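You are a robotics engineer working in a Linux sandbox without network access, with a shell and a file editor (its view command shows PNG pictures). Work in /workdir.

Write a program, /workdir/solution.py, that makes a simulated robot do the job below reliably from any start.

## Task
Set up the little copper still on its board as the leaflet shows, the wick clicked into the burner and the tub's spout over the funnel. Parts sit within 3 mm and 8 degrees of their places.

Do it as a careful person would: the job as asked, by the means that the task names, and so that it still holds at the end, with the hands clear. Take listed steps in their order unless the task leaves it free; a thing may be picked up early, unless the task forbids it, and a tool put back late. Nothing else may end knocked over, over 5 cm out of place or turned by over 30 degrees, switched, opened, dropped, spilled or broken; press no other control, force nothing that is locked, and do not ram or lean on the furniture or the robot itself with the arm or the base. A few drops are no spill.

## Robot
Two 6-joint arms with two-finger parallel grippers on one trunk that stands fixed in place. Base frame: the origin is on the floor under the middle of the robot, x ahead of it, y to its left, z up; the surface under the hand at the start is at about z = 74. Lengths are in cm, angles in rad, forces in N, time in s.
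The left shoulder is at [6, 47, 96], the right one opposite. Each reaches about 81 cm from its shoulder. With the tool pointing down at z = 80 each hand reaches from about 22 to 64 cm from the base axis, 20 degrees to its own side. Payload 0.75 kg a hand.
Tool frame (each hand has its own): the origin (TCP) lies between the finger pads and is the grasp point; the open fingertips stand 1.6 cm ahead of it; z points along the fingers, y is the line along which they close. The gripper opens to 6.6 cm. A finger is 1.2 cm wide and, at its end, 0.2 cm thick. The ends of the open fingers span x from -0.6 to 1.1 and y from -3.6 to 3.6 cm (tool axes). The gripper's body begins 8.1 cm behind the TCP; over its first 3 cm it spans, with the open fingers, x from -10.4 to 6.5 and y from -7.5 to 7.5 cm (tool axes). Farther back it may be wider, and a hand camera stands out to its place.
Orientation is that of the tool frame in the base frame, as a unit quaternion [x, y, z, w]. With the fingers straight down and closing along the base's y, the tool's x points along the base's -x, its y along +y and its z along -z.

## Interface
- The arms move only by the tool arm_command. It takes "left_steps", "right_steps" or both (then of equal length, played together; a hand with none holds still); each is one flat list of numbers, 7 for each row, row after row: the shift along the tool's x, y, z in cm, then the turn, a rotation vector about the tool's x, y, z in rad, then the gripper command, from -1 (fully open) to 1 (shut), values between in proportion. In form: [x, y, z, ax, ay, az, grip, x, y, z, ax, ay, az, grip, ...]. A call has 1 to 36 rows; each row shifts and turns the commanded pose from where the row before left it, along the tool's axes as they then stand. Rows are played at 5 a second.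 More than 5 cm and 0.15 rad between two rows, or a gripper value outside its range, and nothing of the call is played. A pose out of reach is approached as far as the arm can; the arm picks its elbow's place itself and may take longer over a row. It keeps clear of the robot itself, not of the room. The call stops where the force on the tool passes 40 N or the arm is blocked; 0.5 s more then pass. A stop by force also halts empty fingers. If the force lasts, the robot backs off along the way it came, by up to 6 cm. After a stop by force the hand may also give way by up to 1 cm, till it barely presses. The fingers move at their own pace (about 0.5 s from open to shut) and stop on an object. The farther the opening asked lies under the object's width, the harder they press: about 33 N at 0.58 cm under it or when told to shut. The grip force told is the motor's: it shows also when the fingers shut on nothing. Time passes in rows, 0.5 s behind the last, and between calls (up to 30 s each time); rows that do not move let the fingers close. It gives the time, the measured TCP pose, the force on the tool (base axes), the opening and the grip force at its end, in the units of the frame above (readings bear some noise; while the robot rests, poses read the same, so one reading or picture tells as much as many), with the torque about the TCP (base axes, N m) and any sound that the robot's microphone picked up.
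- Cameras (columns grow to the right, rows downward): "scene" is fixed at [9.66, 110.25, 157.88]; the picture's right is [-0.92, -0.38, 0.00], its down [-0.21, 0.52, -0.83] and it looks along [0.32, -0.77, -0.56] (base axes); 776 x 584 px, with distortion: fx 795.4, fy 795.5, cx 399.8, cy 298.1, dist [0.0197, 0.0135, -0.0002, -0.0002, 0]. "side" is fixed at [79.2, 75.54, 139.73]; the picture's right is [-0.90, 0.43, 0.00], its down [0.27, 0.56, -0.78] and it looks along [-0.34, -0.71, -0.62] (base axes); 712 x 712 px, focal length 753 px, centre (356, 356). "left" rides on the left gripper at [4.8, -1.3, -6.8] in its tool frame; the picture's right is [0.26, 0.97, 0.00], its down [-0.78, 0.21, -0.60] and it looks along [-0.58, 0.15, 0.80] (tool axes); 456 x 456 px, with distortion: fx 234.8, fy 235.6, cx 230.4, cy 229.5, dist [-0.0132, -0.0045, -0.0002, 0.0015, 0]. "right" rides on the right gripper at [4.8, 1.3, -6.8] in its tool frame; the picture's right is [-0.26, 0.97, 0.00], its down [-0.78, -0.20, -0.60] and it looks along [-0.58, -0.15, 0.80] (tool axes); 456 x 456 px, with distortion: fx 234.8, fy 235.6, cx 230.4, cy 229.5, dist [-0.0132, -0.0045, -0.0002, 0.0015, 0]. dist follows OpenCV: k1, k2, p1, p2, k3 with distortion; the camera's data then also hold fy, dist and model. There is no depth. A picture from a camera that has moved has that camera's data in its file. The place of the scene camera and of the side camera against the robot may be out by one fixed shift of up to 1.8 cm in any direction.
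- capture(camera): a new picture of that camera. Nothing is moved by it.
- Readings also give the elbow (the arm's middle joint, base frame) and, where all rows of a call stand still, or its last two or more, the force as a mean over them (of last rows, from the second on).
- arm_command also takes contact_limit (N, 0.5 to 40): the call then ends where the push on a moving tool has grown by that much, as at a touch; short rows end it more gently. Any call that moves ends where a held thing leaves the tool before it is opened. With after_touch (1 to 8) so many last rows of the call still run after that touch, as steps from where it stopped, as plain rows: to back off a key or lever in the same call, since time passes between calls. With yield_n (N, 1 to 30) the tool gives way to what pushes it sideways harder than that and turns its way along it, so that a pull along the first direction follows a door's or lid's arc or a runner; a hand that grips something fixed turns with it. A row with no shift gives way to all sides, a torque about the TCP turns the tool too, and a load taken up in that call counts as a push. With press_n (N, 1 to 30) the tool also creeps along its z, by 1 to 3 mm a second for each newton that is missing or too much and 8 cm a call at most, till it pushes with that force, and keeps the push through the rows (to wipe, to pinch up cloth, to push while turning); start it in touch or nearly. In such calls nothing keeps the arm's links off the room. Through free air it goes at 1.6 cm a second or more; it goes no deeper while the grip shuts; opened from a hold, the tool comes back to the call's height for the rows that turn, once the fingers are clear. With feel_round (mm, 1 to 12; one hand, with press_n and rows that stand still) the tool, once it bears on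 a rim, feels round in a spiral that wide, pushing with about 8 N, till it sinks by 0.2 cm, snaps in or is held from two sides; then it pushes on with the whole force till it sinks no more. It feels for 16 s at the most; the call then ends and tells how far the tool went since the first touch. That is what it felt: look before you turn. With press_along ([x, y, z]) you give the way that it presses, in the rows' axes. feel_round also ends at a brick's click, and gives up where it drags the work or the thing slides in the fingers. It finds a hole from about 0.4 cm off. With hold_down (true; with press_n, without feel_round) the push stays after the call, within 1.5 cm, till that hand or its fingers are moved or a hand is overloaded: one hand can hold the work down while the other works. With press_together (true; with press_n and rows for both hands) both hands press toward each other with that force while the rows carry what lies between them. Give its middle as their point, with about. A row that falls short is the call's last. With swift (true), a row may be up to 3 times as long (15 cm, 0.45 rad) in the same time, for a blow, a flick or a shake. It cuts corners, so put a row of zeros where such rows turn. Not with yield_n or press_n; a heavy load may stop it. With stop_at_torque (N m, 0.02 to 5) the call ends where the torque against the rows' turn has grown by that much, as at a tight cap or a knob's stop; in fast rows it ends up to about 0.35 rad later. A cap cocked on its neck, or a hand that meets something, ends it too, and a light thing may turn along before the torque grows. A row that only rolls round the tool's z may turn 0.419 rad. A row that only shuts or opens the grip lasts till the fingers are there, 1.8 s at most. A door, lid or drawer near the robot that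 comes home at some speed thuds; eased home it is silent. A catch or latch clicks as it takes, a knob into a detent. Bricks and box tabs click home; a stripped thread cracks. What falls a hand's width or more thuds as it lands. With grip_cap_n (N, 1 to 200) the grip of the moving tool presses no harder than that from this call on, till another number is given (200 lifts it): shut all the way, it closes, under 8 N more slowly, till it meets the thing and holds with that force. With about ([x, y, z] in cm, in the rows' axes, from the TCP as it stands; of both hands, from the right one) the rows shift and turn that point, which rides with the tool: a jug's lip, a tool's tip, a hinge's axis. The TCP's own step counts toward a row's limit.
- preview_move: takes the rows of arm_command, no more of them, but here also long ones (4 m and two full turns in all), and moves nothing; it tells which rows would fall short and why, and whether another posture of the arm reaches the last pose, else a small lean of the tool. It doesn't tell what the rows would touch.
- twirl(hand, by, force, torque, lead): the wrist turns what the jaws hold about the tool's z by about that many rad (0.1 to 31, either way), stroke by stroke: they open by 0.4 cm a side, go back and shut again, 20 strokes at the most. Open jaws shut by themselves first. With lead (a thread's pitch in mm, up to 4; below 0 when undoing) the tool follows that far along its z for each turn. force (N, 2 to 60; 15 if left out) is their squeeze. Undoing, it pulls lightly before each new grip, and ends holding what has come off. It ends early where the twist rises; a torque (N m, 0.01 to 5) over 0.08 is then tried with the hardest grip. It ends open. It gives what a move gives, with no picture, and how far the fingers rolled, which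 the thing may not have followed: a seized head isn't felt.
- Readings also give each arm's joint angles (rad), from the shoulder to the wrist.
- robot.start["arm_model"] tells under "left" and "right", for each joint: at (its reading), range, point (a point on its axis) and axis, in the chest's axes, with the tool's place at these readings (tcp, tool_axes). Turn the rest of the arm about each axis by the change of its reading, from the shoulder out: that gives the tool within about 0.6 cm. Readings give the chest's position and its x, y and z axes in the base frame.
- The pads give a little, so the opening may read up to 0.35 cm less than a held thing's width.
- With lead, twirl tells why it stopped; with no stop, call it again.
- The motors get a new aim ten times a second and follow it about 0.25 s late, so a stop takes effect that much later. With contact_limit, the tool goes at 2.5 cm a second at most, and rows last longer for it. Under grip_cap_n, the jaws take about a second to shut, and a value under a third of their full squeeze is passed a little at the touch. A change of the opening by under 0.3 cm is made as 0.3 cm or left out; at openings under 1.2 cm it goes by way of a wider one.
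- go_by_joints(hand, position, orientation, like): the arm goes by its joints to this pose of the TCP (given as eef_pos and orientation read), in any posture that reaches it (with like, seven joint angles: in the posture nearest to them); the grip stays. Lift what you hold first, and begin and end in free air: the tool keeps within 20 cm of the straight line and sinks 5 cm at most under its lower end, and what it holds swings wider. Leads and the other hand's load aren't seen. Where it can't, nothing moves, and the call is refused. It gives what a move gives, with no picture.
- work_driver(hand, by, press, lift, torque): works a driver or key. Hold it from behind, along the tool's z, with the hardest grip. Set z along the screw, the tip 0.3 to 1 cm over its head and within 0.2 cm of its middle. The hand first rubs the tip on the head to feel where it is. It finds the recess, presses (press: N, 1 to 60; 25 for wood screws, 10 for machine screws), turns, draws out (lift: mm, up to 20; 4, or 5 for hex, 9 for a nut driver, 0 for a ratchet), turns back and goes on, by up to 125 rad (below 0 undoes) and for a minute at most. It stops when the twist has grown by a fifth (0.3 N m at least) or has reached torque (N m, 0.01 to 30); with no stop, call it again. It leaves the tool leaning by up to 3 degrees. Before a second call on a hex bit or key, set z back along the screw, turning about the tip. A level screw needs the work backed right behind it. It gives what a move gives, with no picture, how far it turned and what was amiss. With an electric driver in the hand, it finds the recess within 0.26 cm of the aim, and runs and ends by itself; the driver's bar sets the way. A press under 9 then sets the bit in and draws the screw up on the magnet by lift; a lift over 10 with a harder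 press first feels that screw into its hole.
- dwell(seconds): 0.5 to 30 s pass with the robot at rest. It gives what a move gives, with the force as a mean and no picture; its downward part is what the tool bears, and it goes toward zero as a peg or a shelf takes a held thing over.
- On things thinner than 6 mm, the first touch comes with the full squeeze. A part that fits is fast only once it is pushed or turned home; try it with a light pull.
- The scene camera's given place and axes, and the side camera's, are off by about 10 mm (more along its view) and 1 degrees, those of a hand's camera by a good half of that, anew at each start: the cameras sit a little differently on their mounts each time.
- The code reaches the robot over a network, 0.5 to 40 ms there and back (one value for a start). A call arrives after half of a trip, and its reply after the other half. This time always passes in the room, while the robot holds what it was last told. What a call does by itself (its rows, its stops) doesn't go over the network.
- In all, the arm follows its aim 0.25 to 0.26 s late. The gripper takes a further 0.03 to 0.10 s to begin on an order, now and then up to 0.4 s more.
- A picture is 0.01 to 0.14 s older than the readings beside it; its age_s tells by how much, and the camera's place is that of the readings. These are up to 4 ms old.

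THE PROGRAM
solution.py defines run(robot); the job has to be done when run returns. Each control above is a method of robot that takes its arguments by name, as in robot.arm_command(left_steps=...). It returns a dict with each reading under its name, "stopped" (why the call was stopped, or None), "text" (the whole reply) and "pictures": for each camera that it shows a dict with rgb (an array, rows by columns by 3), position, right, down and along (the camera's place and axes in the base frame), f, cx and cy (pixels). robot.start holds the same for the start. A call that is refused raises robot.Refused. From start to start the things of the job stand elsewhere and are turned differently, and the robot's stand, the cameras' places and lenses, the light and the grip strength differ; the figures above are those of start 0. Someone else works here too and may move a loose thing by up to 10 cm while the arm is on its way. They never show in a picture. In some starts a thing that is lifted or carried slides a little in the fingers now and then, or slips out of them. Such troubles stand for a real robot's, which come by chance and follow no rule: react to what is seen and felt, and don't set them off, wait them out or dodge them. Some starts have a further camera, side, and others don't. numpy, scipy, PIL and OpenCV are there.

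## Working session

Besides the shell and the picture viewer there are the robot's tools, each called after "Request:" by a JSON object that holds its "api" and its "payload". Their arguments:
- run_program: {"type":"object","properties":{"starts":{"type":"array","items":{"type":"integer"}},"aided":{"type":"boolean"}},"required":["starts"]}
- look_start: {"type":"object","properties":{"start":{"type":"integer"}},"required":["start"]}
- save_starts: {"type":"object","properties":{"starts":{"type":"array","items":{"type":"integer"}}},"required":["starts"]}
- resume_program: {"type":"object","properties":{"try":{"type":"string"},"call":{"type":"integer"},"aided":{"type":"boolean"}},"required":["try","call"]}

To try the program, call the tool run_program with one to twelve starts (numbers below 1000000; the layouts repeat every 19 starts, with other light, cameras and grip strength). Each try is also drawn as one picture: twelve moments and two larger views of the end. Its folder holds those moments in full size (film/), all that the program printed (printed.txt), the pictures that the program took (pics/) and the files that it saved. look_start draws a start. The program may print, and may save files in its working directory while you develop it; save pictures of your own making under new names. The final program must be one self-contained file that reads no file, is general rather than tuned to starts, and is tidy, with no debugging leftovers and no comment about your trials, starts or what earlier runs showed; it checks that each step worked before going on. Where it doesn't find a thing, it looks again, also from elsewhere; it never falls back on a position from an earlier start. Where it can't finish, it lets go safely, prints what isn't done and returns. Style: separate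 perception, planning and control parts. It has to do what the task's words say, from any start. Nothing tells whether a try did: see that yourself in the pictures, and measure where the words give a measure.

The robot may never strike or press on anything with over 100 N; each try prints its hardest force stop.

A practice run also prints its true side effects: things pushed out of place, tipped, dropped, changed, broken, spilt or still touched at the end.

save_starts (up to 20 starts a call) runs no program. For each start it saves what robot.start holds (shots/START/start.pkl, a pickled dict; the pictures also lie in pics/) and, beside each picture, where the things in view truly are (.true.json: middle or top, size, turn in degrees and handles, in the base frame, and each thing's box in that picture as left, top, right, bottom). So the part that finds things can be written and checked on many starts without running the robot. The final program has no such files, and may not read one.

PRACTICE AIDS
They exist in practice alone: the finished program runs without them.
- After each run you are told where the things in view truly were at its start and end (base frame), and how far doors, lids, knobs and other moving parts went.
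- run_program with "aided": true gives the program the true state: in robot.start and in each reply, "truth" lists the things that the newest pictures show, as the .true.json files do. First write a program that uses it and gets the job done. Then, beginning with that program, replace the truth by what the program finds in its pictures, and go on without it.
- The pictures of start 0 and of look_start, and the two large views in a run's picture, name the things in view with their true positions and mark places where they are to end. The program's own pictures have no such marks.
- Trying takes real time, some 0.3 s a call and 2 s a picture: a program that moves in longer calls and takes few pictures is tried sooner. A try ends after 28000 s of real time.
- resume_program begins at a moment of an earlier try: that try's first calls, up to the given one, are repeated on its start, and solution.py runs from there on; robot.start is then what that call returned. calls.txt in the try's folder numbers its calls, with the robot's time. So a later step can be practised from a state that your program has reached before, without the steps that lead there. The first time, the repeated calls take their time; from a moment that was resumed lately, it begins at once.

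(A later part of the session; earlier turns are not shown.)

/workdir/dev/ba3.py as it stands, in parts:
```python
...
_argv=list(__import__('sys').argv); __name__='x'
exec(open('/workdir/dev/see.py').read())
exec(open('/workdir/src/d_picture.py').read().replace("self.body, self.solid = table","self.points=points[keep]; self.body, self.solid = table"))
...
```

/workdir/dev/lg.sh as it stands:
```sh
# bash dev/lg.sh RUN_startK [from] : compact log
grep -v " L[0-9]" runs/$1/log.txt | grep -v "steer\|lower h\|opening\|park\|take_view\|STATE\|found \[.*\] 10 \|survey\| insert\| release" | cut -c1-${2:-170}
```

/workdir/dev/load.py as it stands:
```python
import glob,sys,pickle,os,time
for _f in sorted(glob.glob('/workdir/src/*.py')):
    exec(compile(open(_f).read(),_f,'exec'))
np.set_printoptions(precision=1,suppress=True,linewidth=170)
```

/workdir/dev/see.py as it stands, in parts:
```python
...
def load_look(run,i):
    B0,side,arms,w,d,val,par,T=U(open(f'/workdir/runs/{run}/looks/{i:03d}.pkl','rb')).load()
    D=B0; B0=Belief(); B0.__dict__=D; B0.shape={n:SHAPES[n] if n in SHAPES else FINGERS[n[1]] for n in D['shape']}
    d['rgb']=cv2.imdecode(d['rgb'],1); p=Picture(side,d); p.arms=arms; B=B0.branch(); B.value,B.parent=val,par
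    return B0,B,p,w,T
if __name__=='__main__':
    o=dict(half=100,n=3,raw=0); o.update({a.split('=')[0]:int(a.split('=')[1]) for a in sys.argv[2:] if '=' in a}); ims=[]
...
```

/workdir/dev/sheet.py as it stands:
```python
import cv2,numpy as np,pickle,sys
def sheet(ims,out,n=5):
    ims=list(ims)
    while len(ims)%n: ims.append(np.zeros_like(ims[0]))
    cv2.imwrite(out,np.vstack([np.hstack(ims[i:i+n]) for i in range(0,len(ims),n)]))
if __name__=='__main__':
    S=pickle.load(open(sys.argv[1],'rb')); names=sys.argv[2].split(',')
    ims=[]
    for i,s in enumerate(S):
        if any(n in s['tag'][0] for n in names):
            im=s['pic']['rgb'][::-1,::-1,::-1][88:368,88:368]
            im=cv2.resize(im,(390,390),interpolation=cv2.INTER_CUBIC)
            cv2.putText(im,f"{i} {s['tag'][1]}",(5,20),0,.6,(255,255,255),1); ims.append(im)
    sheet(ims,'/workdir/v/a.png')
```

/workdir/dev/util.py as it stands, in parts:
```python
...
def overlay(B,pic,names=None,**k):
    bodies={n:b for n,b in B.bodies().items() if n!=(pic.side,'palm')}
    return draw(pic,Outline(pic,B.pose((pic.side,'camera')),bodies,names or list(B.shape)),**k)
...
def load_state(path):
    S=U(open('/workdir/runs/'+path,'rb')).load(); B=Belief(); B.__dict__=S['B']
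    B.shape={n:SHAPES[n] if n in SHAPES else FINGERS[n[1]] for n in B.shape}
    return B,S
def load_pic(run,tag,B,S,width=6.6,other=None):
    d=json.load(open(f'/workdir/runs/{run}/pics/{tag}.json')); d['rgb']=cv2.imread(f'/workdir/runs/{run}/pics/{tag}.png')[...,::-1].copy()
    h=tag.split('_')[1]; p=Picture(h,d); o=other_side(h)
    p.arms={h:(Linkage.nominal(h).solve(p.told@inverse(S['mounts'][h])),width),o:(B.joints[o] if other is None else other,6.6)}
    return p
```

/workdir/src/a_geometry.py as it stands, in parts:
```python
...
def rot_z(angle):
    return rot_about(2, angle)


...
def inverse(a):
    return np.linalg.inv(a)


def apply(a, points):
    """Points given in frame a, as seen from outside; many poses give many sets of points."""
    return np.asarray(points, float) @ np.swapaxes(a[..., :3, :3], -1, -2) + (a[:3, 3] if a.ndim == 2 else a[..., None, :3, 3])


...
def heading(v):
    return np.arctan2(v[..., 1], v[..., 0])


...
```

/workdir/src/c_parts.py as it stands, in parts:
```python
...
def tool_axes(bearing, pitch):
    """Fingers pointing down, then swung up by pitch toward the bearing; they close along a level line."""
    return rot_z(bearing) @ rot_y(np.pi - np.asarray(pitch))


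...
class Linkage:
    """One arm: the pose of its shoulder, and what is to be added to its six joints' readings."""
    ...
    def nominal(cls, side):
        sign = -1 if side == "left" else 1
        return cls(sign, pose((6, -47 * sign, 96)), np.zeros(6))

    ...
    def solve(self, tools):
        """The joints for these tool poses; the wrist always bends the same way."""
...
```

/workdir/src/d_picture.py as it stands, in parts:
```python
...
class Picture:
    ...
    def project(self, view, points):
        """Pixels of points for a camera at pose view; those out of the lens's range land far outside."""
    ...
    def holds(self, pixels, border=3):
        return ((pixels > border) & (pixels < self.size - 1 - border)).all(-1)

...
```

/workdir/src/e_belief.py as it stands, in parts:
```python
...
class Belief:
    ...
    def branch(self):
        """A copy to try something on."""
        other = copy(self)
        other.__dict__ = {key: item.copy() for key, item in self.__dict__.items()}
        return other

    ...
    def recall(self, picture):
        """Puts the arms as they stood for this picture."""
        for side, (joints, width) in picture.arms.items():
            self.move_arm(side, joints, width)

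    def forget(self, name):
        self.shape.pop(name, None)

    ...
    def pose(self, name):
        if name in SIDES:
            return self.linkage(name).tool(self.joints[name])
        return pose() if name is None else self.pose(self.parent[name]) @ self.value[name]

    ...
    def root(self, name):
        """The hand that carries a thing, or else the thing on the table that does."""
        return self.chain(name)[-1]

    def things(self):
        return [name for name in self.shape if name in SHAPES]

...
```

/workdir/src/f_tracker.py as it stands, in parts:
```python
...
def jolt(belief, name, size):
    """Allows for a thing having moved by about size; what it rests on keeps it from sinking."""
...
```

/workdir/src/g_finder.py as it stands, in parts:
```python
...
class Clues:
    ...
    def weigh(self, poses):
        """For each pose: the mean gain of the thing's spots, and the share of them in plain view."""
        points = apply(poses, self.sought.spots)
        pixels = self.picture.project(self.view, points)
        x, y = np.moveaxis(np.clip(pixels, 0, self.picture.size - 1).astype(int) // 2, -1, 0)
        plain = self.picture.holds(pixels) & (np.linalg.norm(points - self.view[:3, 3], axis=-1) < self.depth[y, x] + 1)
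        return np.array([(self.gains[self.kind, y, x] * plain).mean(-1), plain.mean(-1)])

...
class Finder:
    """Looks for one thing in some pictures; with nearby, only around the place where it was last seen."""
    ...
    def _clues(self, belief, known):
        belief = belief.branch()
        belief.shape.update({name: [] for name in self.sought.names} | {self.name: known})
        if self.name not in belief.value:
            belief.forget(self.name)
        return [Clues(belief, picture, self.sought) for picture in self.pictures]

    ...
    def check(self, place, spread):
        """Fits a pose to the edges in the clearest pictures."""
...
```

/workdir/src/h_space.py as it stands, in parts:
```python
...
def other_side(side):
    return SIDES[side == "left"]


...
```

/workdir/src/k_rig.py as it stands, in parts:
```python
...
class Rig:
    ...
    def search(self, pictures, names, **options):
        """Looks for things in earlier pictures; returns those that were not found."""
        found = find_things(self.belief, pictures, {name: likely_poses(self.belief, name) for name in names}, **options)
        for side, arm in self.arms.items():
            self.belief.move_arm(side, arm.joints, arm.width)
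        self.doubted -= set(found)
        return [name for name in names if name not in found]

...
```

Request:
{"api": "run_program", "payload": {"starts": [2,12,17,7], "aided": true}}

```text
start 2: the program ran to its end; ended at 869 s after 848 calls; force stops 0; side effects: none; picture: runs/031_start2/film.png
truly, at the start (base frame, cm): still board middle [47.5, 4.9, 75.5], turned -89.0 degrees; spirit burner middle [53.6, 25.4, 75.3], turned -166.0 degrees; iron trivet middle [41.8, 28.8, 77.1], turned -163.0 degrees; copper boiler middle [63.1, 39.5, 78.4], turned 45.0 degrees; mash sieve middle [39.0, 54.2, 75.6], turned -135.0 degrees; copper helmet middle [44.2, 41.7, 77.3], turned 51.0 degrees; oak pillar middle [58.7, -27.5, 78.3], turned -18.0 degrees; cooling tub middle [56.3, -17.1, 77.9], turned -168.0 degrees; copper coil middle [39.1, -40.0, 78.2], turned 157.0 degrees; swan neck pipe middle [30.8, -4.1, 79.5], turned -90.0 degrees; dial thermometer middle [59.4, 0.7, 75.7], turned 30.0 degrees; blue flask middle [34.0, -27.4, 76.8], turned -66.0 degrees; small funnel middle [37.8, -17.7, 75.5], turned -22.0 degrees; wick plug middle [57.8, 17.7, 75.0], turned 45.0 degrees; pipe holder middle [30.8, -1.1, 76.5], turned -90.0 degrees
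truly, at the end (base frame, cm): still board middle [47.5, 4.9, 75.5], turned -89.0 degrees; spirit burner middle [47.3, 13.0, 76.7], turned 172.0 degrees; iron trivet middle [47.4, 12.9, 78.5], turned -150.0 degrees; copper boiler middle [47.4, 12.8, 85.4], turned 9.0 degrees; mash sieve middle [47.4, 12.7, 89.9], turned 118.0 degrees; copper helmet middle [47.4, 12.8, 92.3], turned -17.0 degrees; oak pillar middle [47.5, 1.0, 79.6], turned 38.0 degrees; cooling tub middle [46.2, 2.7, 87.1], turned 127.0 degrees; copper coil middle [47.5, 1.0, 88.5], turned -84.0 degrees; swan neck pipe middle [47.5, 6.9, 96.0], turned -89.0 degrees; dial thermometer middle [47.4, 9.3, 100.6], turned -31.0 degrees; blue flask middle [47.6, -6.5, 78.2], turned 7.0 degrees; small funnel middle [47.6, -6.4, 81.4], turned -45.0 degrees; wick plug middle [47.3, 13.0, 78.4], turned 92.0 degrees

start 12: the program ran to its end; ended at 1100 s after 1026 calls; force stops 0; side effects: none; picture: runs/031_start12/film.png
truly, at the start (base frame, cm): still board middle [49.3, 6.5, 75.5], turned 102.0 degrees; spirit burner middle [46.0, 51.5, 75.3], turned -4.0 degrees; iron trivet middle [34.6, 37.8, 77.1], turned 138.0 degrees; copper boiler middle [49.4, 33.4, 78.4], turned -101.0 degrees; mash sieve middle [60.3, 52.7, 75.6], turned 167.0 degrees; copper helmet middle [72.5, 41.8, 77.3], turned 8.0 degrees; oak pillar middle [49.7, -36.4, 78.3], turned 177.0 degrees; cooling tub middle [69.0, -23.0, 77.9], turned 146.0 degrees; copper coil middle [33.4, -17.5, 78.2], turned -20.0 degrees; swan neck pipe middle [29.9, 7.7, 79.5], turned -89.0 degrees; dial thermometer middle [29.7, 19.7, 77.0], turned -89.0 degrees; blue flask middle [47.7, -19.0, 76.8], turned 119.0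 degrees; small funnel middle [38.7, -28.2, 75.5], turned -173.0 degrees; wick plug middle [26.3, 1.2, 75.0], turned -61.0 degrees; pipe holder middle [29.9, 10.7, 76.5], turned -89.0 degrees; leaflet middle [70.5, 10.2, 87.3], turned -91.0 degrees
truly, at the end (base frame, cm): still board middle [49.3, 6.5, 75.5], turned 102.0 degrees; spirit burner middle [51.1, -1.2, 76.7], turned -168.0 degrees; iron trivet middle [50.9, -1.3, 78.5], turned 33.0 degrees; copper boiler middle [50.9, -1.3, 85.4], turned 174.0 degrees; mash sieve middle [50.8, -1.3, 89.9], turned 79.0 degrees; copper helmet middle [50.9, -1.3, 92.3], turned -25.0 degrees; oak pillar middle [48.4, 10.5, 79.6], turned -73.0 degrees; cooling tub middle [47.9, 12.6, 87.1], turned 104.0 degrees; copper coil middle [48.5, 10.6, 88.5], turned 3.0 degrees; swan neck pipe middle [49.7, 4.6, 96.0], turned 102.0 degrees; dial thermometer middle [50.2, 2.3, 100.6], turned 40.0 degrees; blue flask middle [46.7, 17.7, 78.2], turned -160.0 degrees; small funnel middle [46.8, 17.7, 81.4], turned -27.0 degrees; wick plug middle [51.1, -1.2, 78.4], turned -126.0 degrees; pipe holder middle [29.6, 10.7, 76.5], turned -89.0 degrees

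start 17: the program ran to its end; ended at 1015 s after 1022 calls; force stops 0; side effects: none; picture: runs/031_start17/film.png
truly, at the start (base frame, cm): still board middle [48.5, 9.4, 75.5], turned -91.0 degrees; spirit burner middle [29.1, 46.4, 75.3], turned -27.0 degrees; iron trivet middle [35.7, 34.2, 77.1], turned -169.0 degrees; copper boiler middle [53.6, 35.5, 78.4], turned 0.0 degrees; mash sieve middle [61.6, 23.7, 75.6], turned -14.0 degrees; copper helmet middle [52.7, 55.1, 77.3], turned -131.0 degrees; oak pillar middle [59.0, -12.2, 78.3], turned 93.0 degrees; cooling tub middle [59.7, -31.9, 77.9], turned 124.0 degrees; copper coil middle [45.4, -26.3, 78.2], turned -151.0 degrees; swan neck pipe middle [30.9, 6.3, 79.5], turned -92.0 degrees; dial thermometer middle [36.2, 23.2, 75.7], turned -13.0 degrees; blue flask middle [28.5, -18.6, 76.8], turned -121.0 degrees; small funnel middle [34.0, -38.9, 75.5], turned -162.0 degrees; wick plug middle [62.3, 9.8, 75.0], turned 62.0 degrees; pipe holder middle [31.0, 9.3, 76.5], turned -92.0 degrees; leaflet middle [78.5, 6.4, 87.3], turned -86.0 degrees
truly, at the end (base frame, cm): still board middle [48.5, 9.4, 75.5], turned -91.0 degrees; spirit burner middle [48.5, 17.4, 76.7], turned 180.0 degrees; iron trivet middle [48.7, 17.3, 78.5], turned 165.0 degrees; copper boiler middle [48.6, 17.3, 85.4], turned -29.0 degrees; mash sieve middle [48.6, 17.3, 89.9], turned -1.0 degrees; copper helmet middle [48.6, 17.2, 92.3], turned 170.0 degrees; oak pillar middle [48.4, 5.4, 79.6], turned 88.0 degrees; cooling tub middle [48.4, 3.2, 87.1], turned -88.0 degrees; copper coil middle [48.3, 5.2, 88.5], turned 156.0 degrees; swan neck pipe middle [48.3, 11.2, 96.0], turned -91.0 degrees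; dial thermometer middle [48.3, 13.6, 100.6], turned -57.0 degrees; blue flask middle [48.2, -2.1, 78.2], turned 135.0 degrees; small funnel middle [48.2, -2.1, 81.4], turned 156.0 degrees; wick plug middle [48.5, 17.4, 78.4], turned -128.0 degrees; pipe holder middle [30.9, 9.4, 76.5], turned -92.0 degrees
Trying again: the flask does not sit in its place

start 7: the program ran to its end; ended at 924 s after 912 calls; force stops 0; side effects: none; picture: runs/031_start7/film.png
truly, at the start (base frame, cm): still board middle [50.0, 0.1, 75.5], turned -95.0 degrees; spirit burner middle [38.4, 46.4, 75.3], turned -92.0 degrees; iron trivet middle [34.8, 36.5, 77.1], turned -10.0 degrees; copper boiler middle [53.0, 36.0, 78.4], turned -90.0 degrees; mash sieve middle [68.1, 30.0, 75.6], turned 128.0 degrees; copper helmet middle [51.6, 49.9, 77.3], turned -77.0 degrees; oak pillar middle [30.0, -21.3, 78.3], turned -102.0 degrees; cooling tub middle [48.3, -29.0, 77.9], turned -179.0 degrees; copper coil middle [32.8, -39.5, 78.2], turned -111.0 degrees; swan neck pipe middle [32.0, 0.7, 79.5], turned -98.0 degrees; dial thermometer middle [60.9, 20.6, 75.7], turned -152.0 degrees; blue flask middle [37.5, -27.2, 76.8], turned 107.0 degrees; small funnel middle [37.2, -20.0, 75.5], turned -107.0 degrees; wick plug middle [37.9, 27.0, 75.0], turned 93.0 degrees; pipe holder middle [32.4, 3.7, 76.5], turned -98.0 degrees
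truly, at the end (base frame, cm): still board middle [50.0, 0.1, 75.5], turned -95.0 degrees; spirit burner middle [50.8, 8.1, 76.7], turned 160.0 degrees; iron trivet middle [50.7, 8.1, 78.5], turned -85.0 degrees; copper boiler middle [50.7, 8.1, 85.4], turned -121.0 degrees; mash sieve middle [50.7, 8.1, 89.9], turned 99.0 degrees; copper helmet middle [50.8, 8.1, 92.3], turned -93.0 degrees; oak pillar middle [49.6, -3.8, 79.6], turned -73.0 degrees; cooling tub middle [49.5, -5.8, 87.1], turned -95.0 degrees; copper coil middle [49.6, -3.7, 88.5], turned 7.0 degrees; swan neck pipe middle [50.2, 2.2, 96.0], turned -96.0 degrees; dial thermometer middle [50.4, 4.5, 100.6], turned -145.0 degrees; blue flask middle [48.9, -11.3, 78.2], turned 108.0 degrees; small funnel middle [48.9, -11.2, 81.4], turned -103.0 degrees; wick plug middle [50.8, 8.1, 78.4], turned 178.0 degrees
Trying again: the flask does not sit in its place
Trying again: the pipe has slipped
```

```bash
cd /workdir && bash dev/lg.sh 031_start2 190 | grep -v push | tail -48; grep "found \[" runs/031_start2/log.txt | cut -c1-200 | grep tub
```

```text
 277.0 c213  settle wick [ 0.04  0.03 -0.08  0.   -0.    0.  ]
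 277.0 c213  press_wick
 308.2 c240   REPLY arm_command None ['heard: snap']
 312.0 c242  pick trivet col(left [45.35 31.82 80.66] lean20 b-53 rise10.5)
 325.6 c256  place trivet seat(board )
 358.6 c292    settle trivet [-0.05  0.12 -0.01  0.05 -0.2   0.  ]
 359.5 c293  settle trivet [-0.05  0.12  0.    0.    0.    0.  ]
 359.5 c293  pick boiler col(left [63.37 40.05 83.15] lean19 b-5 rise10.5)
 375.9 c309  place boiler seat(trivet )
 410.0 c344    settle boiler [ 0.01  0.05 -0.02  0.05  0.14 -0.  ]
 410.0 c344  settle boiler [ 0.01  0.05  0.   -0.    0.   -0.  ]
 410.0 c344  pick sieve col(left [39.26 54.74 77.64] lean19 b69 rise10.5)
 431.0 c363  place sieve seat(boiler )
 455.8 c395    settle sieve [ 0.02  0.14 -0.15 -0.46 -0.49 -0.  ]
 455.8 c395  settle sieve [ 0.02  0.14 -0.   -0.   -0.    0.  ]
 455.8 c395  pick helmet col(left [44.32 42.06 81.18] lean20 b27 rise10.5)
 480.8 c422  place helmet seat(boiler )
 507.2 c456    settle helmet [-0.    0.06 -0.05 -0.01  0.15  0.  ]
 507.2 c456  settle helmet [-0.    0.06  0.    0.    0.    0.  ]
 507.2 c456  pick flask col(right [ 33.92 -26.99  77.83] lean20 b-32 rise10.5)
 525.3 c471  place flask seat(board )
 548.4 c498    settle flask [ 0.02 -0.08  0.02 -0.12  0.08 -0.  ]
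 548.4 c498  settle flask [ 0.02 -0.08  0.   -0.   -0.   -0.  ]
 548.4 c498  pick funnel col(right [ 37.9  -17.41  77.61] lean10 b72 rise10.5)
 564.0 c513  place funnel seat(flask )
 602.8 c567    settle funnel [-0.06 -0.07  0.03 -0.11  0.37 -0.  ]
 602.8 c567  settle funnel [-0.06 -0.07  0.    0.    0.   -0.  ]
 602.8 c567  pick pillar col(right [ 58.5  -27.68  82.44] lean27 b-9 rise10.5)
 619.6 c584  place pillar seat(board )
 648.8 c614    settle pillar [ 0.02 -0.04  0.   -0.02  0.08 -0.  ]
 648.8 c614  settle pillar [ 0.02 -0.04  0.   -0.    0.   -0.  ]
 648.8 c614  pick tub col(right [ 61.48 -18.12  82.22] lean27 b66 rise10.5)
 666.8 c632  place tub seat(pillar )
 695.2 c667    settle tub [ 0.1  -0.   -0.    0.21 -0.09 -0.66]
 695.2 c667  settle tub [ 0.1  -0.    0.    0.    0.   -0.66]
 695.2 c667  pick coil col(right [ 38.97 -39.47  82.74] lean36 b-74 rise10.5)
 710.4 c682  place coil seat(tub )
 756.1 c730    settle coil [-0.02 -0.13  0.03 -0.26 -0.27  0.  ]
 756.1 c730  settle coil [-0.02 -0.13  0.   -0.    0.    0.  ]
 756.1 c730  pick pipe col(left [30.72 -1.27 84.33] lean20 b-50 rise9.5)
 787.9 c759  place pipe seat(coil )
 815.0 c794    settle pipe [-0.01 -0.03 -0.04 -0.45  0.17 -0.41]
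 815.0 c794  settle pipe [-0.01 -0.03  0.   -0.   -0.   -0.41]
 815.0 c794  pick thermometer col(left [30.87  8.5  79.12] lean28 b-102 rise9.2)
 836.6 c813  place thermometer seat(pipe )
 862.3 c846    settle thermometer [-0.03  0.02 -0.01 -0.05  0.49  0.  ]
 862.3 c846  settle thermometer [-0.03  0.02  0.    0.    0.    0.  ]
 868.6 c848  END real 996 cpu 182
  34.5 c24  found ['tub'] 10 {'tub': (1.1, [58.5, -16.5, 74.0], 0, -30)} 2.5s
```

```bash
cd /workdir && for k in 2 12 17 7; do grep -h "push\|heard" runs/031_start$k/log.txt | tail -4 | cut -c1-150; grep END runs/031_start$k/log.txt; done; grep -B14 -A6 "TROUBLE in release" runs/031_start17/log.txt | cut -c1-170;  grep -B14 -A6 "TROUBLE in release" runs/031_start7/log.txt | cut -c1-170
```

```text
 306.3 c238   push [3.6, -2.5, 16.3] [47.58, 13.24, 80.79]
 307.2 c239   push [2.5, -2.9, 17.4] [47.58, 13.25, 80.78]
 308.2 c240   REPLY arm_command None ['heard: snap']
 308.2 c240   push [1.4, -2.5, 20.0] [47.56, 13.28, 80.71]
 868.6 c848  END real 996 cpu 182
 303.9 c237   push [3.7, 2.1, 7.3] [51.06, -2.68, 80.79]
 304.9 c238   push [5.6, 4.4, 12.2] [51.1, -2.61, 80.75]
 305.8 c239   REPLY arm_command None ['heard: snap']
 305.8 c239   push [5.2, 4.9, 12.7] [51.09, -2.63, 80.72]
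1100.3 c1026  END real 1244 cpu 205
 272.5 c200   push [-1.0, -0.5, 4.9] [48.61, 17.33, 80.85]
 273.3 c201   push [1.9, -1.2, 11.4] [48.66, 17.34, 80.79]
 274.0 c202   REPLY arm_command None ['heard: snap']
 274.0 c202   push [-0.6, 0.3, 14.7] [48.64, 17.36, 80.73]
1015.1 c1022  END real 1166 cpu 198
 241.0 c201   push [-3.8, 2.0, 11.3] [50.77, 8.15, 80.94]
 242.0 c202   push [1.9, -2.8, 15.2] [50.78, 8.14, 80.89]
 242.9 c203   REPLY arm_command None ['heard: snap']
 242.9 c203   push [2.9, -3.4, 15.9] [50.77, 8.16, 80.83]
 923.6 c912  END real 1094 cpu 217
 535.7 c497    steer h0.95 lack [0.13 0.19 0.47] tilt [ 6.2 -8.   0. ] doubt 0.03 true [-0.3  -0.1   0.35] F [3. 4. 2.]
 543.4 c505    L210 l flask=87 inhand [0.15 0.13 0.21] | boa93 boi98 tri79 bur91 wic54 hol98 pip95 pil96 coi95 w6.60
 543.4 c505    L211 r flask=84 inhand [-0.71 -0.31 -0.35] | boa90 pil89 w3.87
 543.4 c505    steer h0.90 lack [-0.5  -0.27 -0.09] tilt [-0.5  1.2 -0. ] doubt 0.03 true [-0.4 -0.2 -0.1] F [2. 4. 4.]
 546.0 c508    L212 l flask=88 inhand [-0.   -0.02  0.01] | boa93 boi97 tri80 bur91 wic60 hol98 pip96 pil93 coi95 w6.60
 546.0 c508    L213 r flask=74 inhand [ 0.18 -0.02  0.06] | boa92 pil84 w3.82
 546.0 c508    lower h-0.15 lack [-0.11  0.   -0.1 ] tilt [ 0.1  2.1 -0. ] doubt 0.03 true [-0.    0.1  -0.05] F [ 5.  5. 10.]
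 546.0 c508   release flask seat(board ) ['left', 'right'] 9.15
 547.9 c509    opening 5.20 -> 5.21
 547.9 c511    L214 l flask=88 moved [0.01 0.04 0.04] | hol98 pip95 pil92 coi94 boa94 boi98 tri80 bur92 wic56 w6.60
 547.9 c511    L215 r flask=70 moved [ 0.01 -0.04 -0.04] | pil93 boa89 boi94 tri82 w5.21
 551.7 c514    L216 l flask=93 moved [0.89 0.15 0.08] | hol98 pip95 pil95 coi94 boa92 boi98 tri77 bur91 wic49 w6.60
 551.7 c514    L217 r flask=79 moved [-0.74  0.15  0.26] | pil90 boa92 boi97 w5.21
 554.1 c515    settle flask [-0.28 -0.31 -0.28 -8.    6.48 -0.01]
 554.1 c515    TROUBLE in release the flask does not sit in its place
 554.1 c515   TROUBLE in place the flask does not sit in its place
 554.1 c515  STATE 515 ['flask']
 554.1 c515  pick flask col(right [47.94 -2.38 79.42] lean29 b71 rise9.2)
 556.3 c517   L218 r flask=86 moved [ 0.01 -0.   -0.  ] | boa94 boi86 tri65 hel87 w6.01
 557.8 c519   L219 r flask=84 moved [0.09 0.01 0.02] | boa91 boi89 tri62 hel92 w6.01
 559.1 c521   L220 r flask=82 moved [ 0.03 -0.    0.01] | boa90 boi91 tri68 hel90 wic81 w6.01
 461.4 c450    steer h0.95 lack [-0.   -0.09  0.12] tilt [ 6.4 -6.4  0. ] doubt 0.04 true [-0.2  -0.36  0.45] F [2. 1. 2.]
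 465.4 c455    L202 l flask=90 inhand [0.21 0.11 0.28] | boa96 boi96 tri86 hol91 pip97 tub97 pil95 fun95 w6.58
 465.4 c455    L203 r flask=86 inhand [-0.21 -0.11 -0.26] | boa91 w3.92
 465.4 c455    steer h0.90 lack [-0.01 -0.06  0.12] tilt [ 6.5 -6.6  0. ] doubt 0.04 true [-0.2  -0.36  0.5 ] F [2. 1. 2.]
 467.2 c458    L204 l flask=92 inhand [ 0.04 -0.03 -0.03] | boa94 boi96 tri84 hol88 pip97 tub98 pil95 fun93 w6.58
 467.2 c458    L205 r flask=80 inhand [ 0.06  0.06 -0.04] | boa93 w3.92
 467.2 c458    lower h-0.15 lack [ 0.04 -0.07 -0.38] tilt [ 6.4 -7.   0. ] doubt 0.04 true [-0.2  -0.36  0.05] F [2. 0. 8.]
 467.2 c458   release flask seat(board ) ['left', 'right'] 9.11
 468.9 c459    opening 5.20 -> 5.21
 468.9 c461    L206 l flask=83 moved [-0.06 -0.07 -0.02] | hol90 pip98 tub98 pil94 fun94 boa95 boi97 tri87 w6.58
 468.9 c461    L207 r flask=72 moved [-0.41 -0.23 -0.15] | boa92 w5.21
 472.5 c464    L208 l flask=86 moved [-0.02  0.08 -0.04] | hol89 pip97 tub97 pil96 fun97 boa95 boi96 tri90 w6.58
 472.5 c464    L209 r flask=80 moved [ 0.06 -0.04 -0.02] | boa90 w5.21
 474.7 c465    settle flask [ 0.48  0.18 -0.    2.25 -5.69  0.01]
 474.7 c465    TROUBLE in release the flask does not sit in its place
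 474.7 c465   TROUBLE in place the flask does not sit in its place
 474.7 c465  STATE 465 ['flask']
 474.7 c465  pick flask col(right [ 49.16 -11.06  79.24] lean13 b24 rise9.3)
 476.6 c467   L210 r flask=80 moved [-0.  0.  0.] | boa89 boi90 tri68 tub83 w6.02
 478.1 c469   L211 r flask=83 moved [ 0.    0.01 -0.01] | boa90 tri74 w6.02
 479.4 c471   L212 r flask=79 moved [ 0. -0.  0.] | boa91 w6.02
```

```bash
cd /workdir && awk '/648.8 c614  pick tub/,/695.2 c667  pick coil/' runs/031_start2/log.txt | grep " L[0-9]" | cut -c1-150 | head -14; grep -n "L[0-9]* . flask" runs/031_start7/log.txt | cut -c1-120 | head -24
```

```text
 651.8 c616   L270 r tub=85 moved [-0. -0. -0.] | boa92 boi97 pil90 fla85 w1.71
 653.3 c618   L271 r tub=73 moved [-0. -0.  0.] | boa92 boi99 pil84 w1.71
 654.6 c620   L272 r tub=76 moved [-0.  0.  0.] | boa95 tri84 w1.71
 658.2 c624   L273 r tub=73 moved [-0.  0.  0.] | boa90 tri83 w1.71
 659.8 c626   L274 r tub=73 moved [-0.  0.  0.] | boa88 tri81 w1.71
 660.9 c628   L275 r tub=75 moved [-0.  0.  0.] | boa89 tri73 w1.71
 664.9 c631   L276 r tub=75 inhand [0.04 0.04 0.03] | boa94 tri89 w0.24
 672.4 c636   L277 l pillar=89 moved [-0.02 -0.01 -0.  ] | hol93 pip94 tub97 boa97 boi93 hel90 fla93 fun89 w6.61
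 672.4 c636   L278 r pillar=-1 moved [-0. -0.  0.] | tub78 boa94 fla79 fun100 w0.24
 672.4 c638   L279 l tub=97 inhand [-0.    0.03 -0.04] | boa98 boi94 pil92 hel90 fla94 fun89 hol94 pip95 w6.61
 672.4 c638   L280 r tub=82 inhand [ 0.01 -0.05  0.03] | boa94 fla74 fun100 w0.24
 674.5 c641    L281 l tub=97 inhand [-0.01 -0.   -0.01] | boa96 boi94 pil90 hel90 fla98 hol94 pip95 w6.61
 674.5 c641    L282 r tub=82 inhand [ 0.03 -0.    0.01] | boa96 fla84 fun100 w0.24
 677.1 c645    L283 l tub=96 inhand [-0.01  0.01  0.01] | boa94 boi92 pil87 hel90 hol94 pip95 w6.61
328: 421.3 c404   L180 r flask=87 moved [-0.01  0.04 -0.  ] | hol93 pip88 boa91 tub91 pil87 fun96 w5.98
329: 422.9 c406   L181 r flask=87 moved [ 0.  0. -0.] | hol90 boa91 tub89 pil87 fun91 w5.98
330: 424.1 c408   L182 r flask=84 moved [ 0.01  0.   -0.  ] | boa87 tub95 pil87 fun96 w5.98
331: 425.3 c410   L183 r flask=86 moved [ 0.01  0.   -0.  ] | boa87 tub95 pil91 fun97 w5.98
332: 426.9 c412   L184 r flask=78 moved [ 0.  0. -0.] | boa82 tub92 pil88 fun96 w5.98
334: 431.4 c415   L185 r flask=84 inhand [-0.06  0.12 -0.01] | boa89 tub89 pil88 fun79 w3.92
339: 438.7 c422   L188 l flask=96 inhand [-0.02 -0.03 -0.  ] | boa95 boi96 tri86 hol95 pip97 tub98 pil96 fun98 w6.58
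340: 438.7 c422   L189 r flask=92 inhand [ 0.01  0.03 -0.  ] | boa90 boi96 tri75 tub89 w3.92
342: 441.4 c425    L190 l flask=95 inhand [ 0.01 -0.01 -0.01] | boa94 boi96 tri81 hol96 pip98 tub95 pil93 fun95 w6.58
343: 441.4 c425    L191 r flask=86 inhand [-0.   -0.    0.01] | boa91 tri65 w3.92
345: 445.2 c430    L192 l flask=94 inhand [ 0.   -0.01 -0.  ] | boa94 boi97 tri84 hol95 pip97 tub98 pil95 fun92 w6.58
346: 445.2 c430    L193 r flask=85 inhand [0.   0.01 0.01] | boa92 w3.92
348: 447.9 c434    L194 l flask=94 inhand [0.22 0.16 0.31] | boa94 boi97 tri84 hol88 pip97 tub98 pil93 fun94 w6.58
349: 447.9 c434    L195 r flask=79 inhand [ 0.2  -0.12 -0.23] | boa90 w3.92
351: 450.9 c438    L196 l flask=92 inhand [0.13 0.2  0.39] | boa95 boi97 tri86 hol93 pip97 tub97 pil94 fun96 w6.58
352: 450.9 c438    L197 r flask=84 inhand [-0.58 -0.24 -0.44] | boa92 w3.92
354: 457.4 c445    L198 l flask=92 inhand [ 0.21 -0.06 -0.06] | boa95 boi96 tri83 hol92 pip97 tub97 pil96 fun96 w6.58
355: 457.4 c445    L199 r flask=89 inhand [ 0.13  0.   -0.08] | boa92 w3.92
357: 461.4 c450    L200 l flask=91 inhand [0.22 0.1  0.31] | boa96 boi97 tri85 hol91 pip97 tub97 pil96 fun93 w6.58
358: 461.4 c450    L201 r flask=87 inhand [-0.28 -0.11 -0.29] | boa92 w3.92
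360: 465.4 c455    L202 l flask=90 inhand [0.21 0.11 0.28] | boa96 boi96 tri86 hol91 pip97 tub97 pil95 fun95 w6.58
361: 465.4 c455    L203 r flask=86 inhand [-0.21 -0.11 -0.26] | boa91 w3.92
363: 467.2 c458    L204 l flask=92 inhand [ 0.04 -0.03 -0.03] | boa94 boi96 tri84 hol88 pip97 tub98 pil95 fun93 w6.58
364: 467.2 c458    L205 r flask=80 inhand [ 0.06  0.06 -0.04] | boa93 w3.92
```

```bash
cd /workdir && python dev/see.py 031_start7 180 184 185 192 193 195 half=130 n=3 && cp v/a.png v/a1.png; python dev/see.py 031_start2 270 279 280 half=228 n=3 && cp v/a.png v/a2.png
```

```text
(no output)
```

View /workdir/v/a1.png

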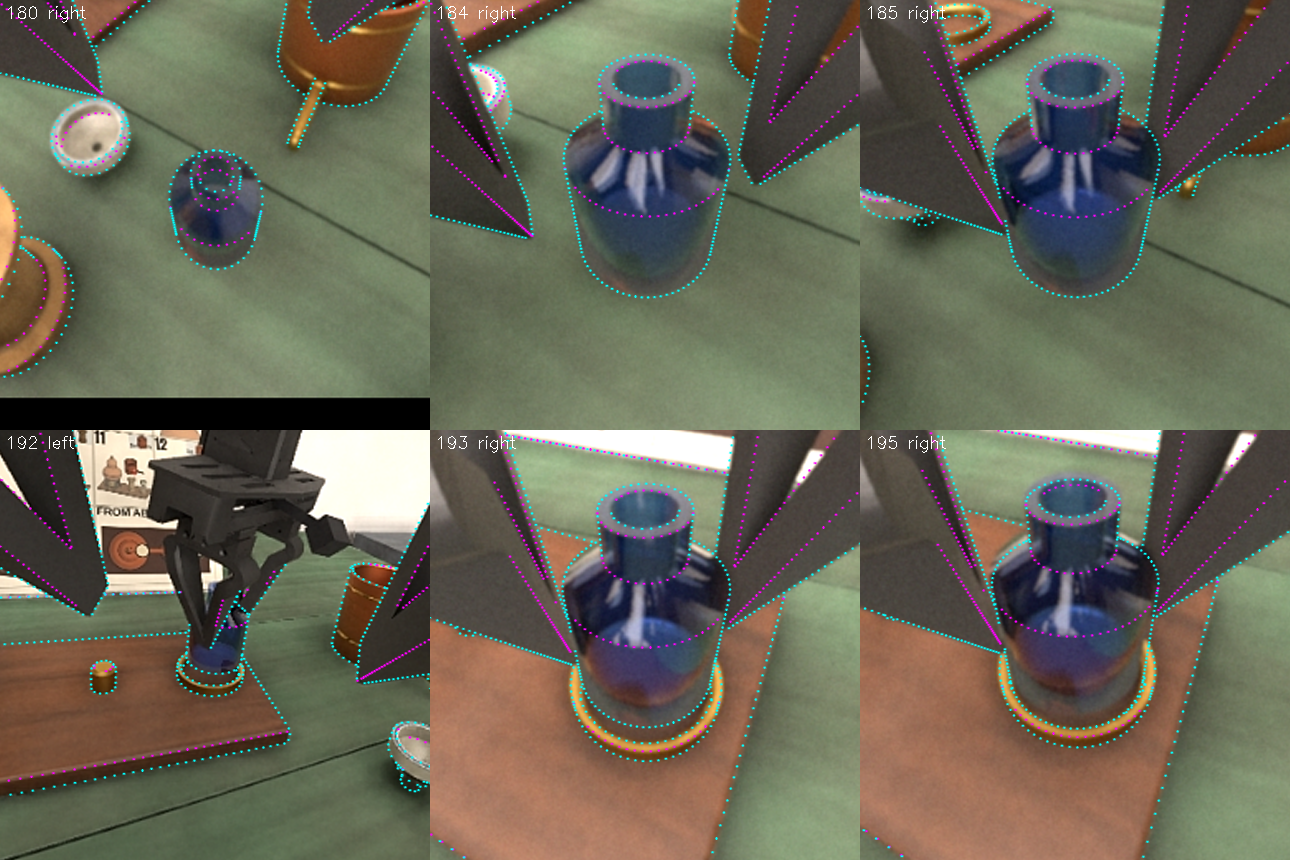

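View /workdir/v/a2.png

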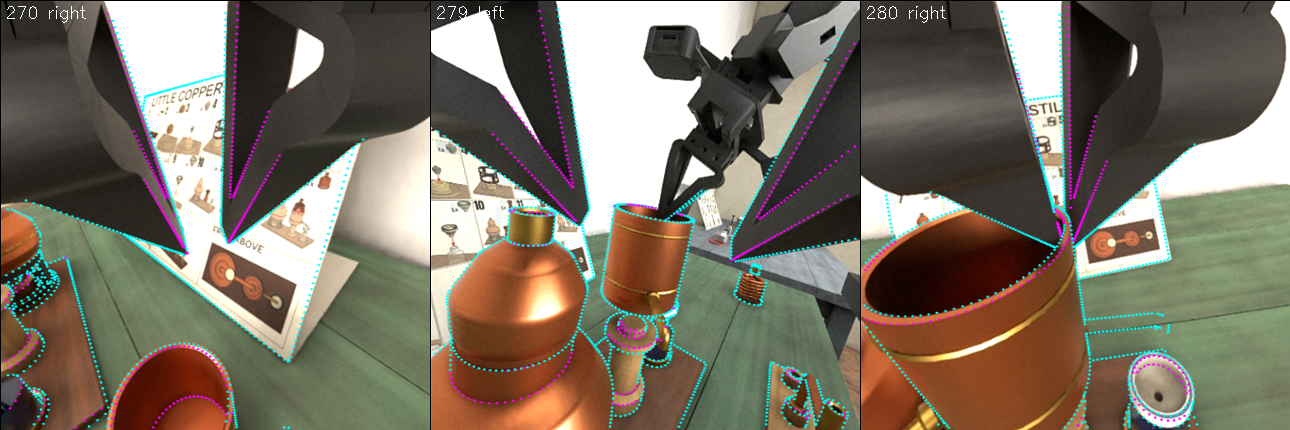

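```bash
cd /workdir && ls runs/031_start2/pics | head -30 | tr '\n' ' '; cat dev/w1.py | head -30
```

```text
000_left.json 000_left.png 000_right.json 000_right.png 000_scene.json 000_scene.png 000_side.json 000_side.png 006_left.json 006_left.png 008_left.json 008_left.png 010_left.json 010_left.png 013_left.json 013_left.png 015_left.json 015_left.png 019_right.json 019_right.png 021_right.json 021_right.png 024_right.json 024_right.png 026_right.json 026_right.png 028_right.json 028_right.png 032_left.json 032_left.png exec(open('/workdir/dev/util.py').read())
np.set_printoptions(precision=2,suppress=True,linewidth=200)
ims=[]
for k,st,tags in ((0,80,('096_left','099_left')),(1,82,('100_left','103_left')),(4,87,('105_left','108_left'))):
    run=f'025_start{k}'; B,S=load_state(f'{run}/state_{st}.pkl')
    pics=[load_pic(run,t,B,S,other=Linkage.nominal('right').solve(pose((30,-40,103),tool_axes(0,.1)))) for t in tags]
    F=Finder(B,pics,'wick'); fs=F.all_finds([],True)
    for f in sorted(fs,key=lambda f:-f.mark)[:4]: print(k,round(f.mark,2),f.place[:3,3],int(angle_between(f.place[:3,2],UP)/DEG),int(heading(f.place[:3,2])/DEG),f.spread[-1])
    f=F.check(B.pose('wick'),F.LOOSE); print('prev',f.mark,f.place[:3,3],f.place[:3,2])
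    a=max(F.attitudes(apply(f.place,F.sought.middle)),key=lambda x:x.mark); print('att',a.mark,a.place[:3,3],a.place[:3,2])
    for p in pics:
        b=a.belief.branch(); b.recall(p); fit=Fit(b,p,['wick']); fit.commit(); print(fit.scores)
        ims.append(overlay(b,p,['wick'],centre=p.project(b.pose((p.side,'camera')),apply(b.pose('wick'),(0,0,1.3))),half=30,zoom=7,r=25))
sheet(ims,'/workdir/v/a.png',3)
```

```bash
cd /workdir && cat > dev/tr1.py <<'E'
# replay looks in which the watched thing jumped: base score against trial scores
import re
src=open('/workdir/dev/see.py').read().split("if __name__")[0]; exec(src)
np.set_printoptions(precision=2,suppress=True,linewidth=200)
for run in sys.argv[1:]:
  for line in open(f'/workdir/runs/{run}/log.txt'):
    m=re.search(r' L(\d+) (.) (\w+)=(-?\d+) (inhand|moved) \[(.*?)\]',line)
    if not m or np.linalg.norm(np.array(m[6].split(),float))<0.17: continue
    B0,B,p,w,T=load_look(run,int(m[1])); n=w[0]
    names=[x for x in B0.things() if B0.root(x)==B0.root(n) and x!='leaflet']
    f=Fit(B0.branch(),p,names); out=[f.scores.get(n,-1)]
    if out[0]>0.92 or out[0]<0: continue
    for size in (.25,.9):
        t=B0.branch(); jolt(t,n,size); out.append(Fit(t,p,names).scores.get(n,-1))
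    if max(out[1:])<out[0]+.05: continue
    print(run[4:],m[1],m[2],n,B0.parent[n],m[5],'[%s]'%m[6],np.array(out),((f.outline.body==names.index(n))&f.outline.contour).sum())
E
python dev/tr1.py 031_start2 031_start7 & python dev/tr1.py 031_start12 031_start17 > /tmp/o2; wait; cat /tmp/o2
```

```text
start2 59 l wick None moved [-0.48 -0.37  0.01] [0.69 0.93 0.93] 87
start2 72 l wick left inhand [-0.16  0.02  0.36] [0.83 0.9  0.89] 77
start2 73 r wick left inhand [ 0.14  0.06 -0.34] [0.66 0.82 0.82] 42
start2 101 l trivet left inhand [ 0.34  0.08 -0.04] [0.62 0.91 0.92] 477
start2 117 l boiler None moved [-0.03 -0.44 -0.  ] [0.56 0.89 0.89] 180
start2 255 r pillar right inhand [ 0.22 -0.02  0.21] [0.73 0.93 0.94] 219
start7 36 r wick left inhand [ 0.18  0.16 -0.29] [0.71 0.89 0.7 ] 28
start7 38 r wick left inhand [ 0.16  0.04 -0.22] [0.74 0.88 0.87] 24
start7 56 r wick left inhand [-0.06  0.05  0.29] [0.79 0.92 0.92] 20
start7 58 r wick left inhand [-0.11  0.08 -0.19] [0.76 0.85 0.88] 23
start7 194 l flask right inhand [0.22 0.16 0.31] [0.89 0.95 0.96] 32
start7 195 r flask right inhand [ 0.2  -0.12 -0.23] [0.65 0.8  0.8 ] 115
start7 196 l flask right inhand [0.13 0.2  0.39] [0.76 0.93 0.89] 34
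start7 197 r flask right inhand [-0.58 -0.24 -0.44] [0.66 0.84 0.73] 117
start7 198 l flask right inhand [ 0.21 -0.06 -0.06] [0.82 0.92 0.94] 23
start7 200 l flask right inhand [0.22 0.1  0.31] [0.8  0.91 0.95] 33
start7 201 r flask right inhand [-0.28 -0.11 -0.29] [0.75 0.88 0.8 ] 131
start7 202 l flask right inhand [0.21 0.11 0.28] [0.84 0.9  0.97] 32
start7 203 r flask right inhand [-0.21 -0.11 -0.26] [0.77 0.87 0.81] 128
start7 207 r flask board moved [-0.41 -0.23 -0.15] [0.51 0.73 0.72] 129
start7 214 r flask None moved [0.37 0.12 0.02] [0.75 0.85 0.85] 130
start7 245 r flask board moved [-0.16 -0.1  -0.  ] [0.81 0.86 0.87] 77
start7 366 l pipe left inhand [ 1.28 -0.14  0.77] [0.6  0.96 0.95] 287
start12 23 r burner left inhand [ 0.16  0.11 -0.07] [0.86 0.93 0.91] 37
start12 57 r wick right inhand [ 0.14  0.02 -0.19] [0.77 0.87 0.87] 88
start12 58 l wick right inhand [-0.03 -0.17  0.21] [0.84 0.93 0.92] 32
start12 180 r helmet boiler moved [ 0.3   0.43 -0.28] [0.8  0.82 0.87] 101
start12 191 r flask right inhand [ 0.15 -0.01  0.32] [0.6  0.84 0.84] 180
start12 215 r flask left inhand [ 0.14 -0.03  0.31] [0.84 0.91 0.91] 38
start12 288 r pillar right inhand [-0.18 -0.03  0.16] [0.81 0.87 0.86] 223
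start12 323 r tub right inhand [ 0.18  0.16 -0.42] [0.78 0.77 0.85] 155
start12 355 l coil left inhand [ 0.22 -0.24  0.46] [0.72 0.93 0.88] 151
start12 356 r coil left inhand [-0.1   0.49 -0.44] [0.67 0.9  0.91] 96
start12 357 l coil left inhand [ 0.09 -0.48  0.45] [0.56 0.93 0.93] 149
start12 358 r coil left inhand [-0.04  0.37 -0.4 ] [0.77 0.9  0.9 ] 94
start12 359 l coil left inhand [ 0.05 -0.37  0.38] [0.66 0.93 0.93] 147
start17 38 l wick left inhand [-0.19  0.05  0.04] [0.84 0.85 0.94] 72
start17 39 l wick left inhand [ 0.18 -0.05  0.18] [0.84 0.86 0.9 ] 61
start17 40 l wick left inhand [-0.05 -0.16  0.11] [0.81 0.89 0.9 ] 62
start17 58 r wick left inhand [ 0.13  0.06 -0.1 ] [0.87 0.92 0.83] 16
start17 65 l wick left inhand [-0.15  0.02  0.22] [0.83 0.89 0.9 ] 58
start17 204 l flask right inhand [0.18 0.04 0.34] [0.86 0.93 0.92] 34
start17 208 l flask right inhand [0.12 0.12 0.23] [0.87 0.93 0.94] 35
start17 210 l flask right inhand [0.15 0.13 0.21] [0.72 0.87 0.87] 34
start17 211 r flask right inhand [-0.71 -0.31 -0.35] [0.73 0.88 0.89] 166
start17 216 l flask board moved [0.89 0.15 0.08] [0.79 0.84 0.94] 38
start17 247 l flask board moved [-0.2   0.01 -0.08] [0.72 0.85 0.95] 14
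start17 335 r tub right inhand [-0.26 -0.    0.19] [0.89 0.94 0.94] 113
```

```bash
cd /workdir && cat >> dev/util.py <<'E'
def load_pics(run,tags,B,S):
    pics=[]
    for t in tags:
        best=None
        for w in (1.,3.5,6.6):
            o=other_side(t.split('_')[1]); L=Linkage.nominal(o)
            p=load_pic(run,t,B,S,w,L.solve(pose((30,-40*L.sign,103),tool_axes(0,.1)))); b=B.branch(); b.recall(p)
            sc=sum(Fit(b,p,[(p.side,1),(p.side,-1)]).scores.values())
            if best is None or sc>best[0]: best=(sc,p)
        pics.append(best[1])
    return pics
def survey_tags(run): return sorted(f[:-4] for f in os.listdir(f'/workdir/runs/{run}/pics') if f.endswith('.png') and not f.startswith('000'))[:10]
E
cat > dev/s1.py <<'E'
exec(open('/workdir/dev/util.py').read())
np.set_printoptions(precision=2,suppress=True,linewidth=200)
run='031_start2'; B,S=load_state(run+'/state_24.pkl'); pics=load_pics(run,survey_tags(run),B,S)
for n in ('trivet','pillar','coil','helmet','burner','flask','thermometer','sieve','funnel','wick'): B.forget(n)
F=Finder(B,pics,'tub'); find=F.check(B.pose('tub'),F.STANDING)
middle = pose(apply(find.place, F.sought.shape[0].middle))
poses = middle @ pose(rotation=rot_z(np.arange(0, 360, 3) * DEG)) @ inverse(middle) @ find.place
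cl=F._clues(find.belief, F.sought.shape[:1])
gain, plain = sum(c.weigh(poses) for c in cl); fills=gain/(plain.max()+.5)
for i in range(0,120,4): print(int(heading(poses[i,:3,0])/DEG),round(fills[i],3),end=' | ')
i=fills.argmax(); print('\nbest',heading(poses[i,:3,0])/DEG,fills[i],F.check(poses[i],F.STANDING).mark,find.mark)
ims=[]
for p in pics:
    b=B.branch(); b.recall(p); c=p.project(b.pose((p.side,'camera')),apply(b.pose('tub'),(0,0,3)))
    if p.holds(c): ims.append(overlay(b,p,['tub'],centre=c,half=70,zoom=2.2))
sheet(ims,'/workdir/v/a.png',4)
E
python dev/s1.py
```

```text
-30 -0.032 | -18 -0.019 | -6 -0.019 | 5 -0.083 | 17 -0.143 | 29 -0.16 | 41 -0.26 | 53 -0.323 | 65 -0.388 | 77 -0.395 | 89 -0.451 | 101 -0.49 | 113 -0.458 | 125 -0.452 | 137 -0.465 | 149 -0.469 | 161 -0.472 | 173 -0.468 | -174 -0.274 | -162 -0.156 | -150 -0.475 | -138 -0.474 | -126 -0.473 | -114 -0.412 | -102 -0.336 | -90 -0.249 | -78 -0.271 | -66 -0.246 | -54 -0.147 | -42 -0.075 | 
best -168.72533314610217 0.11368538333259881 1.1096085758911218 1.100485934618749
```

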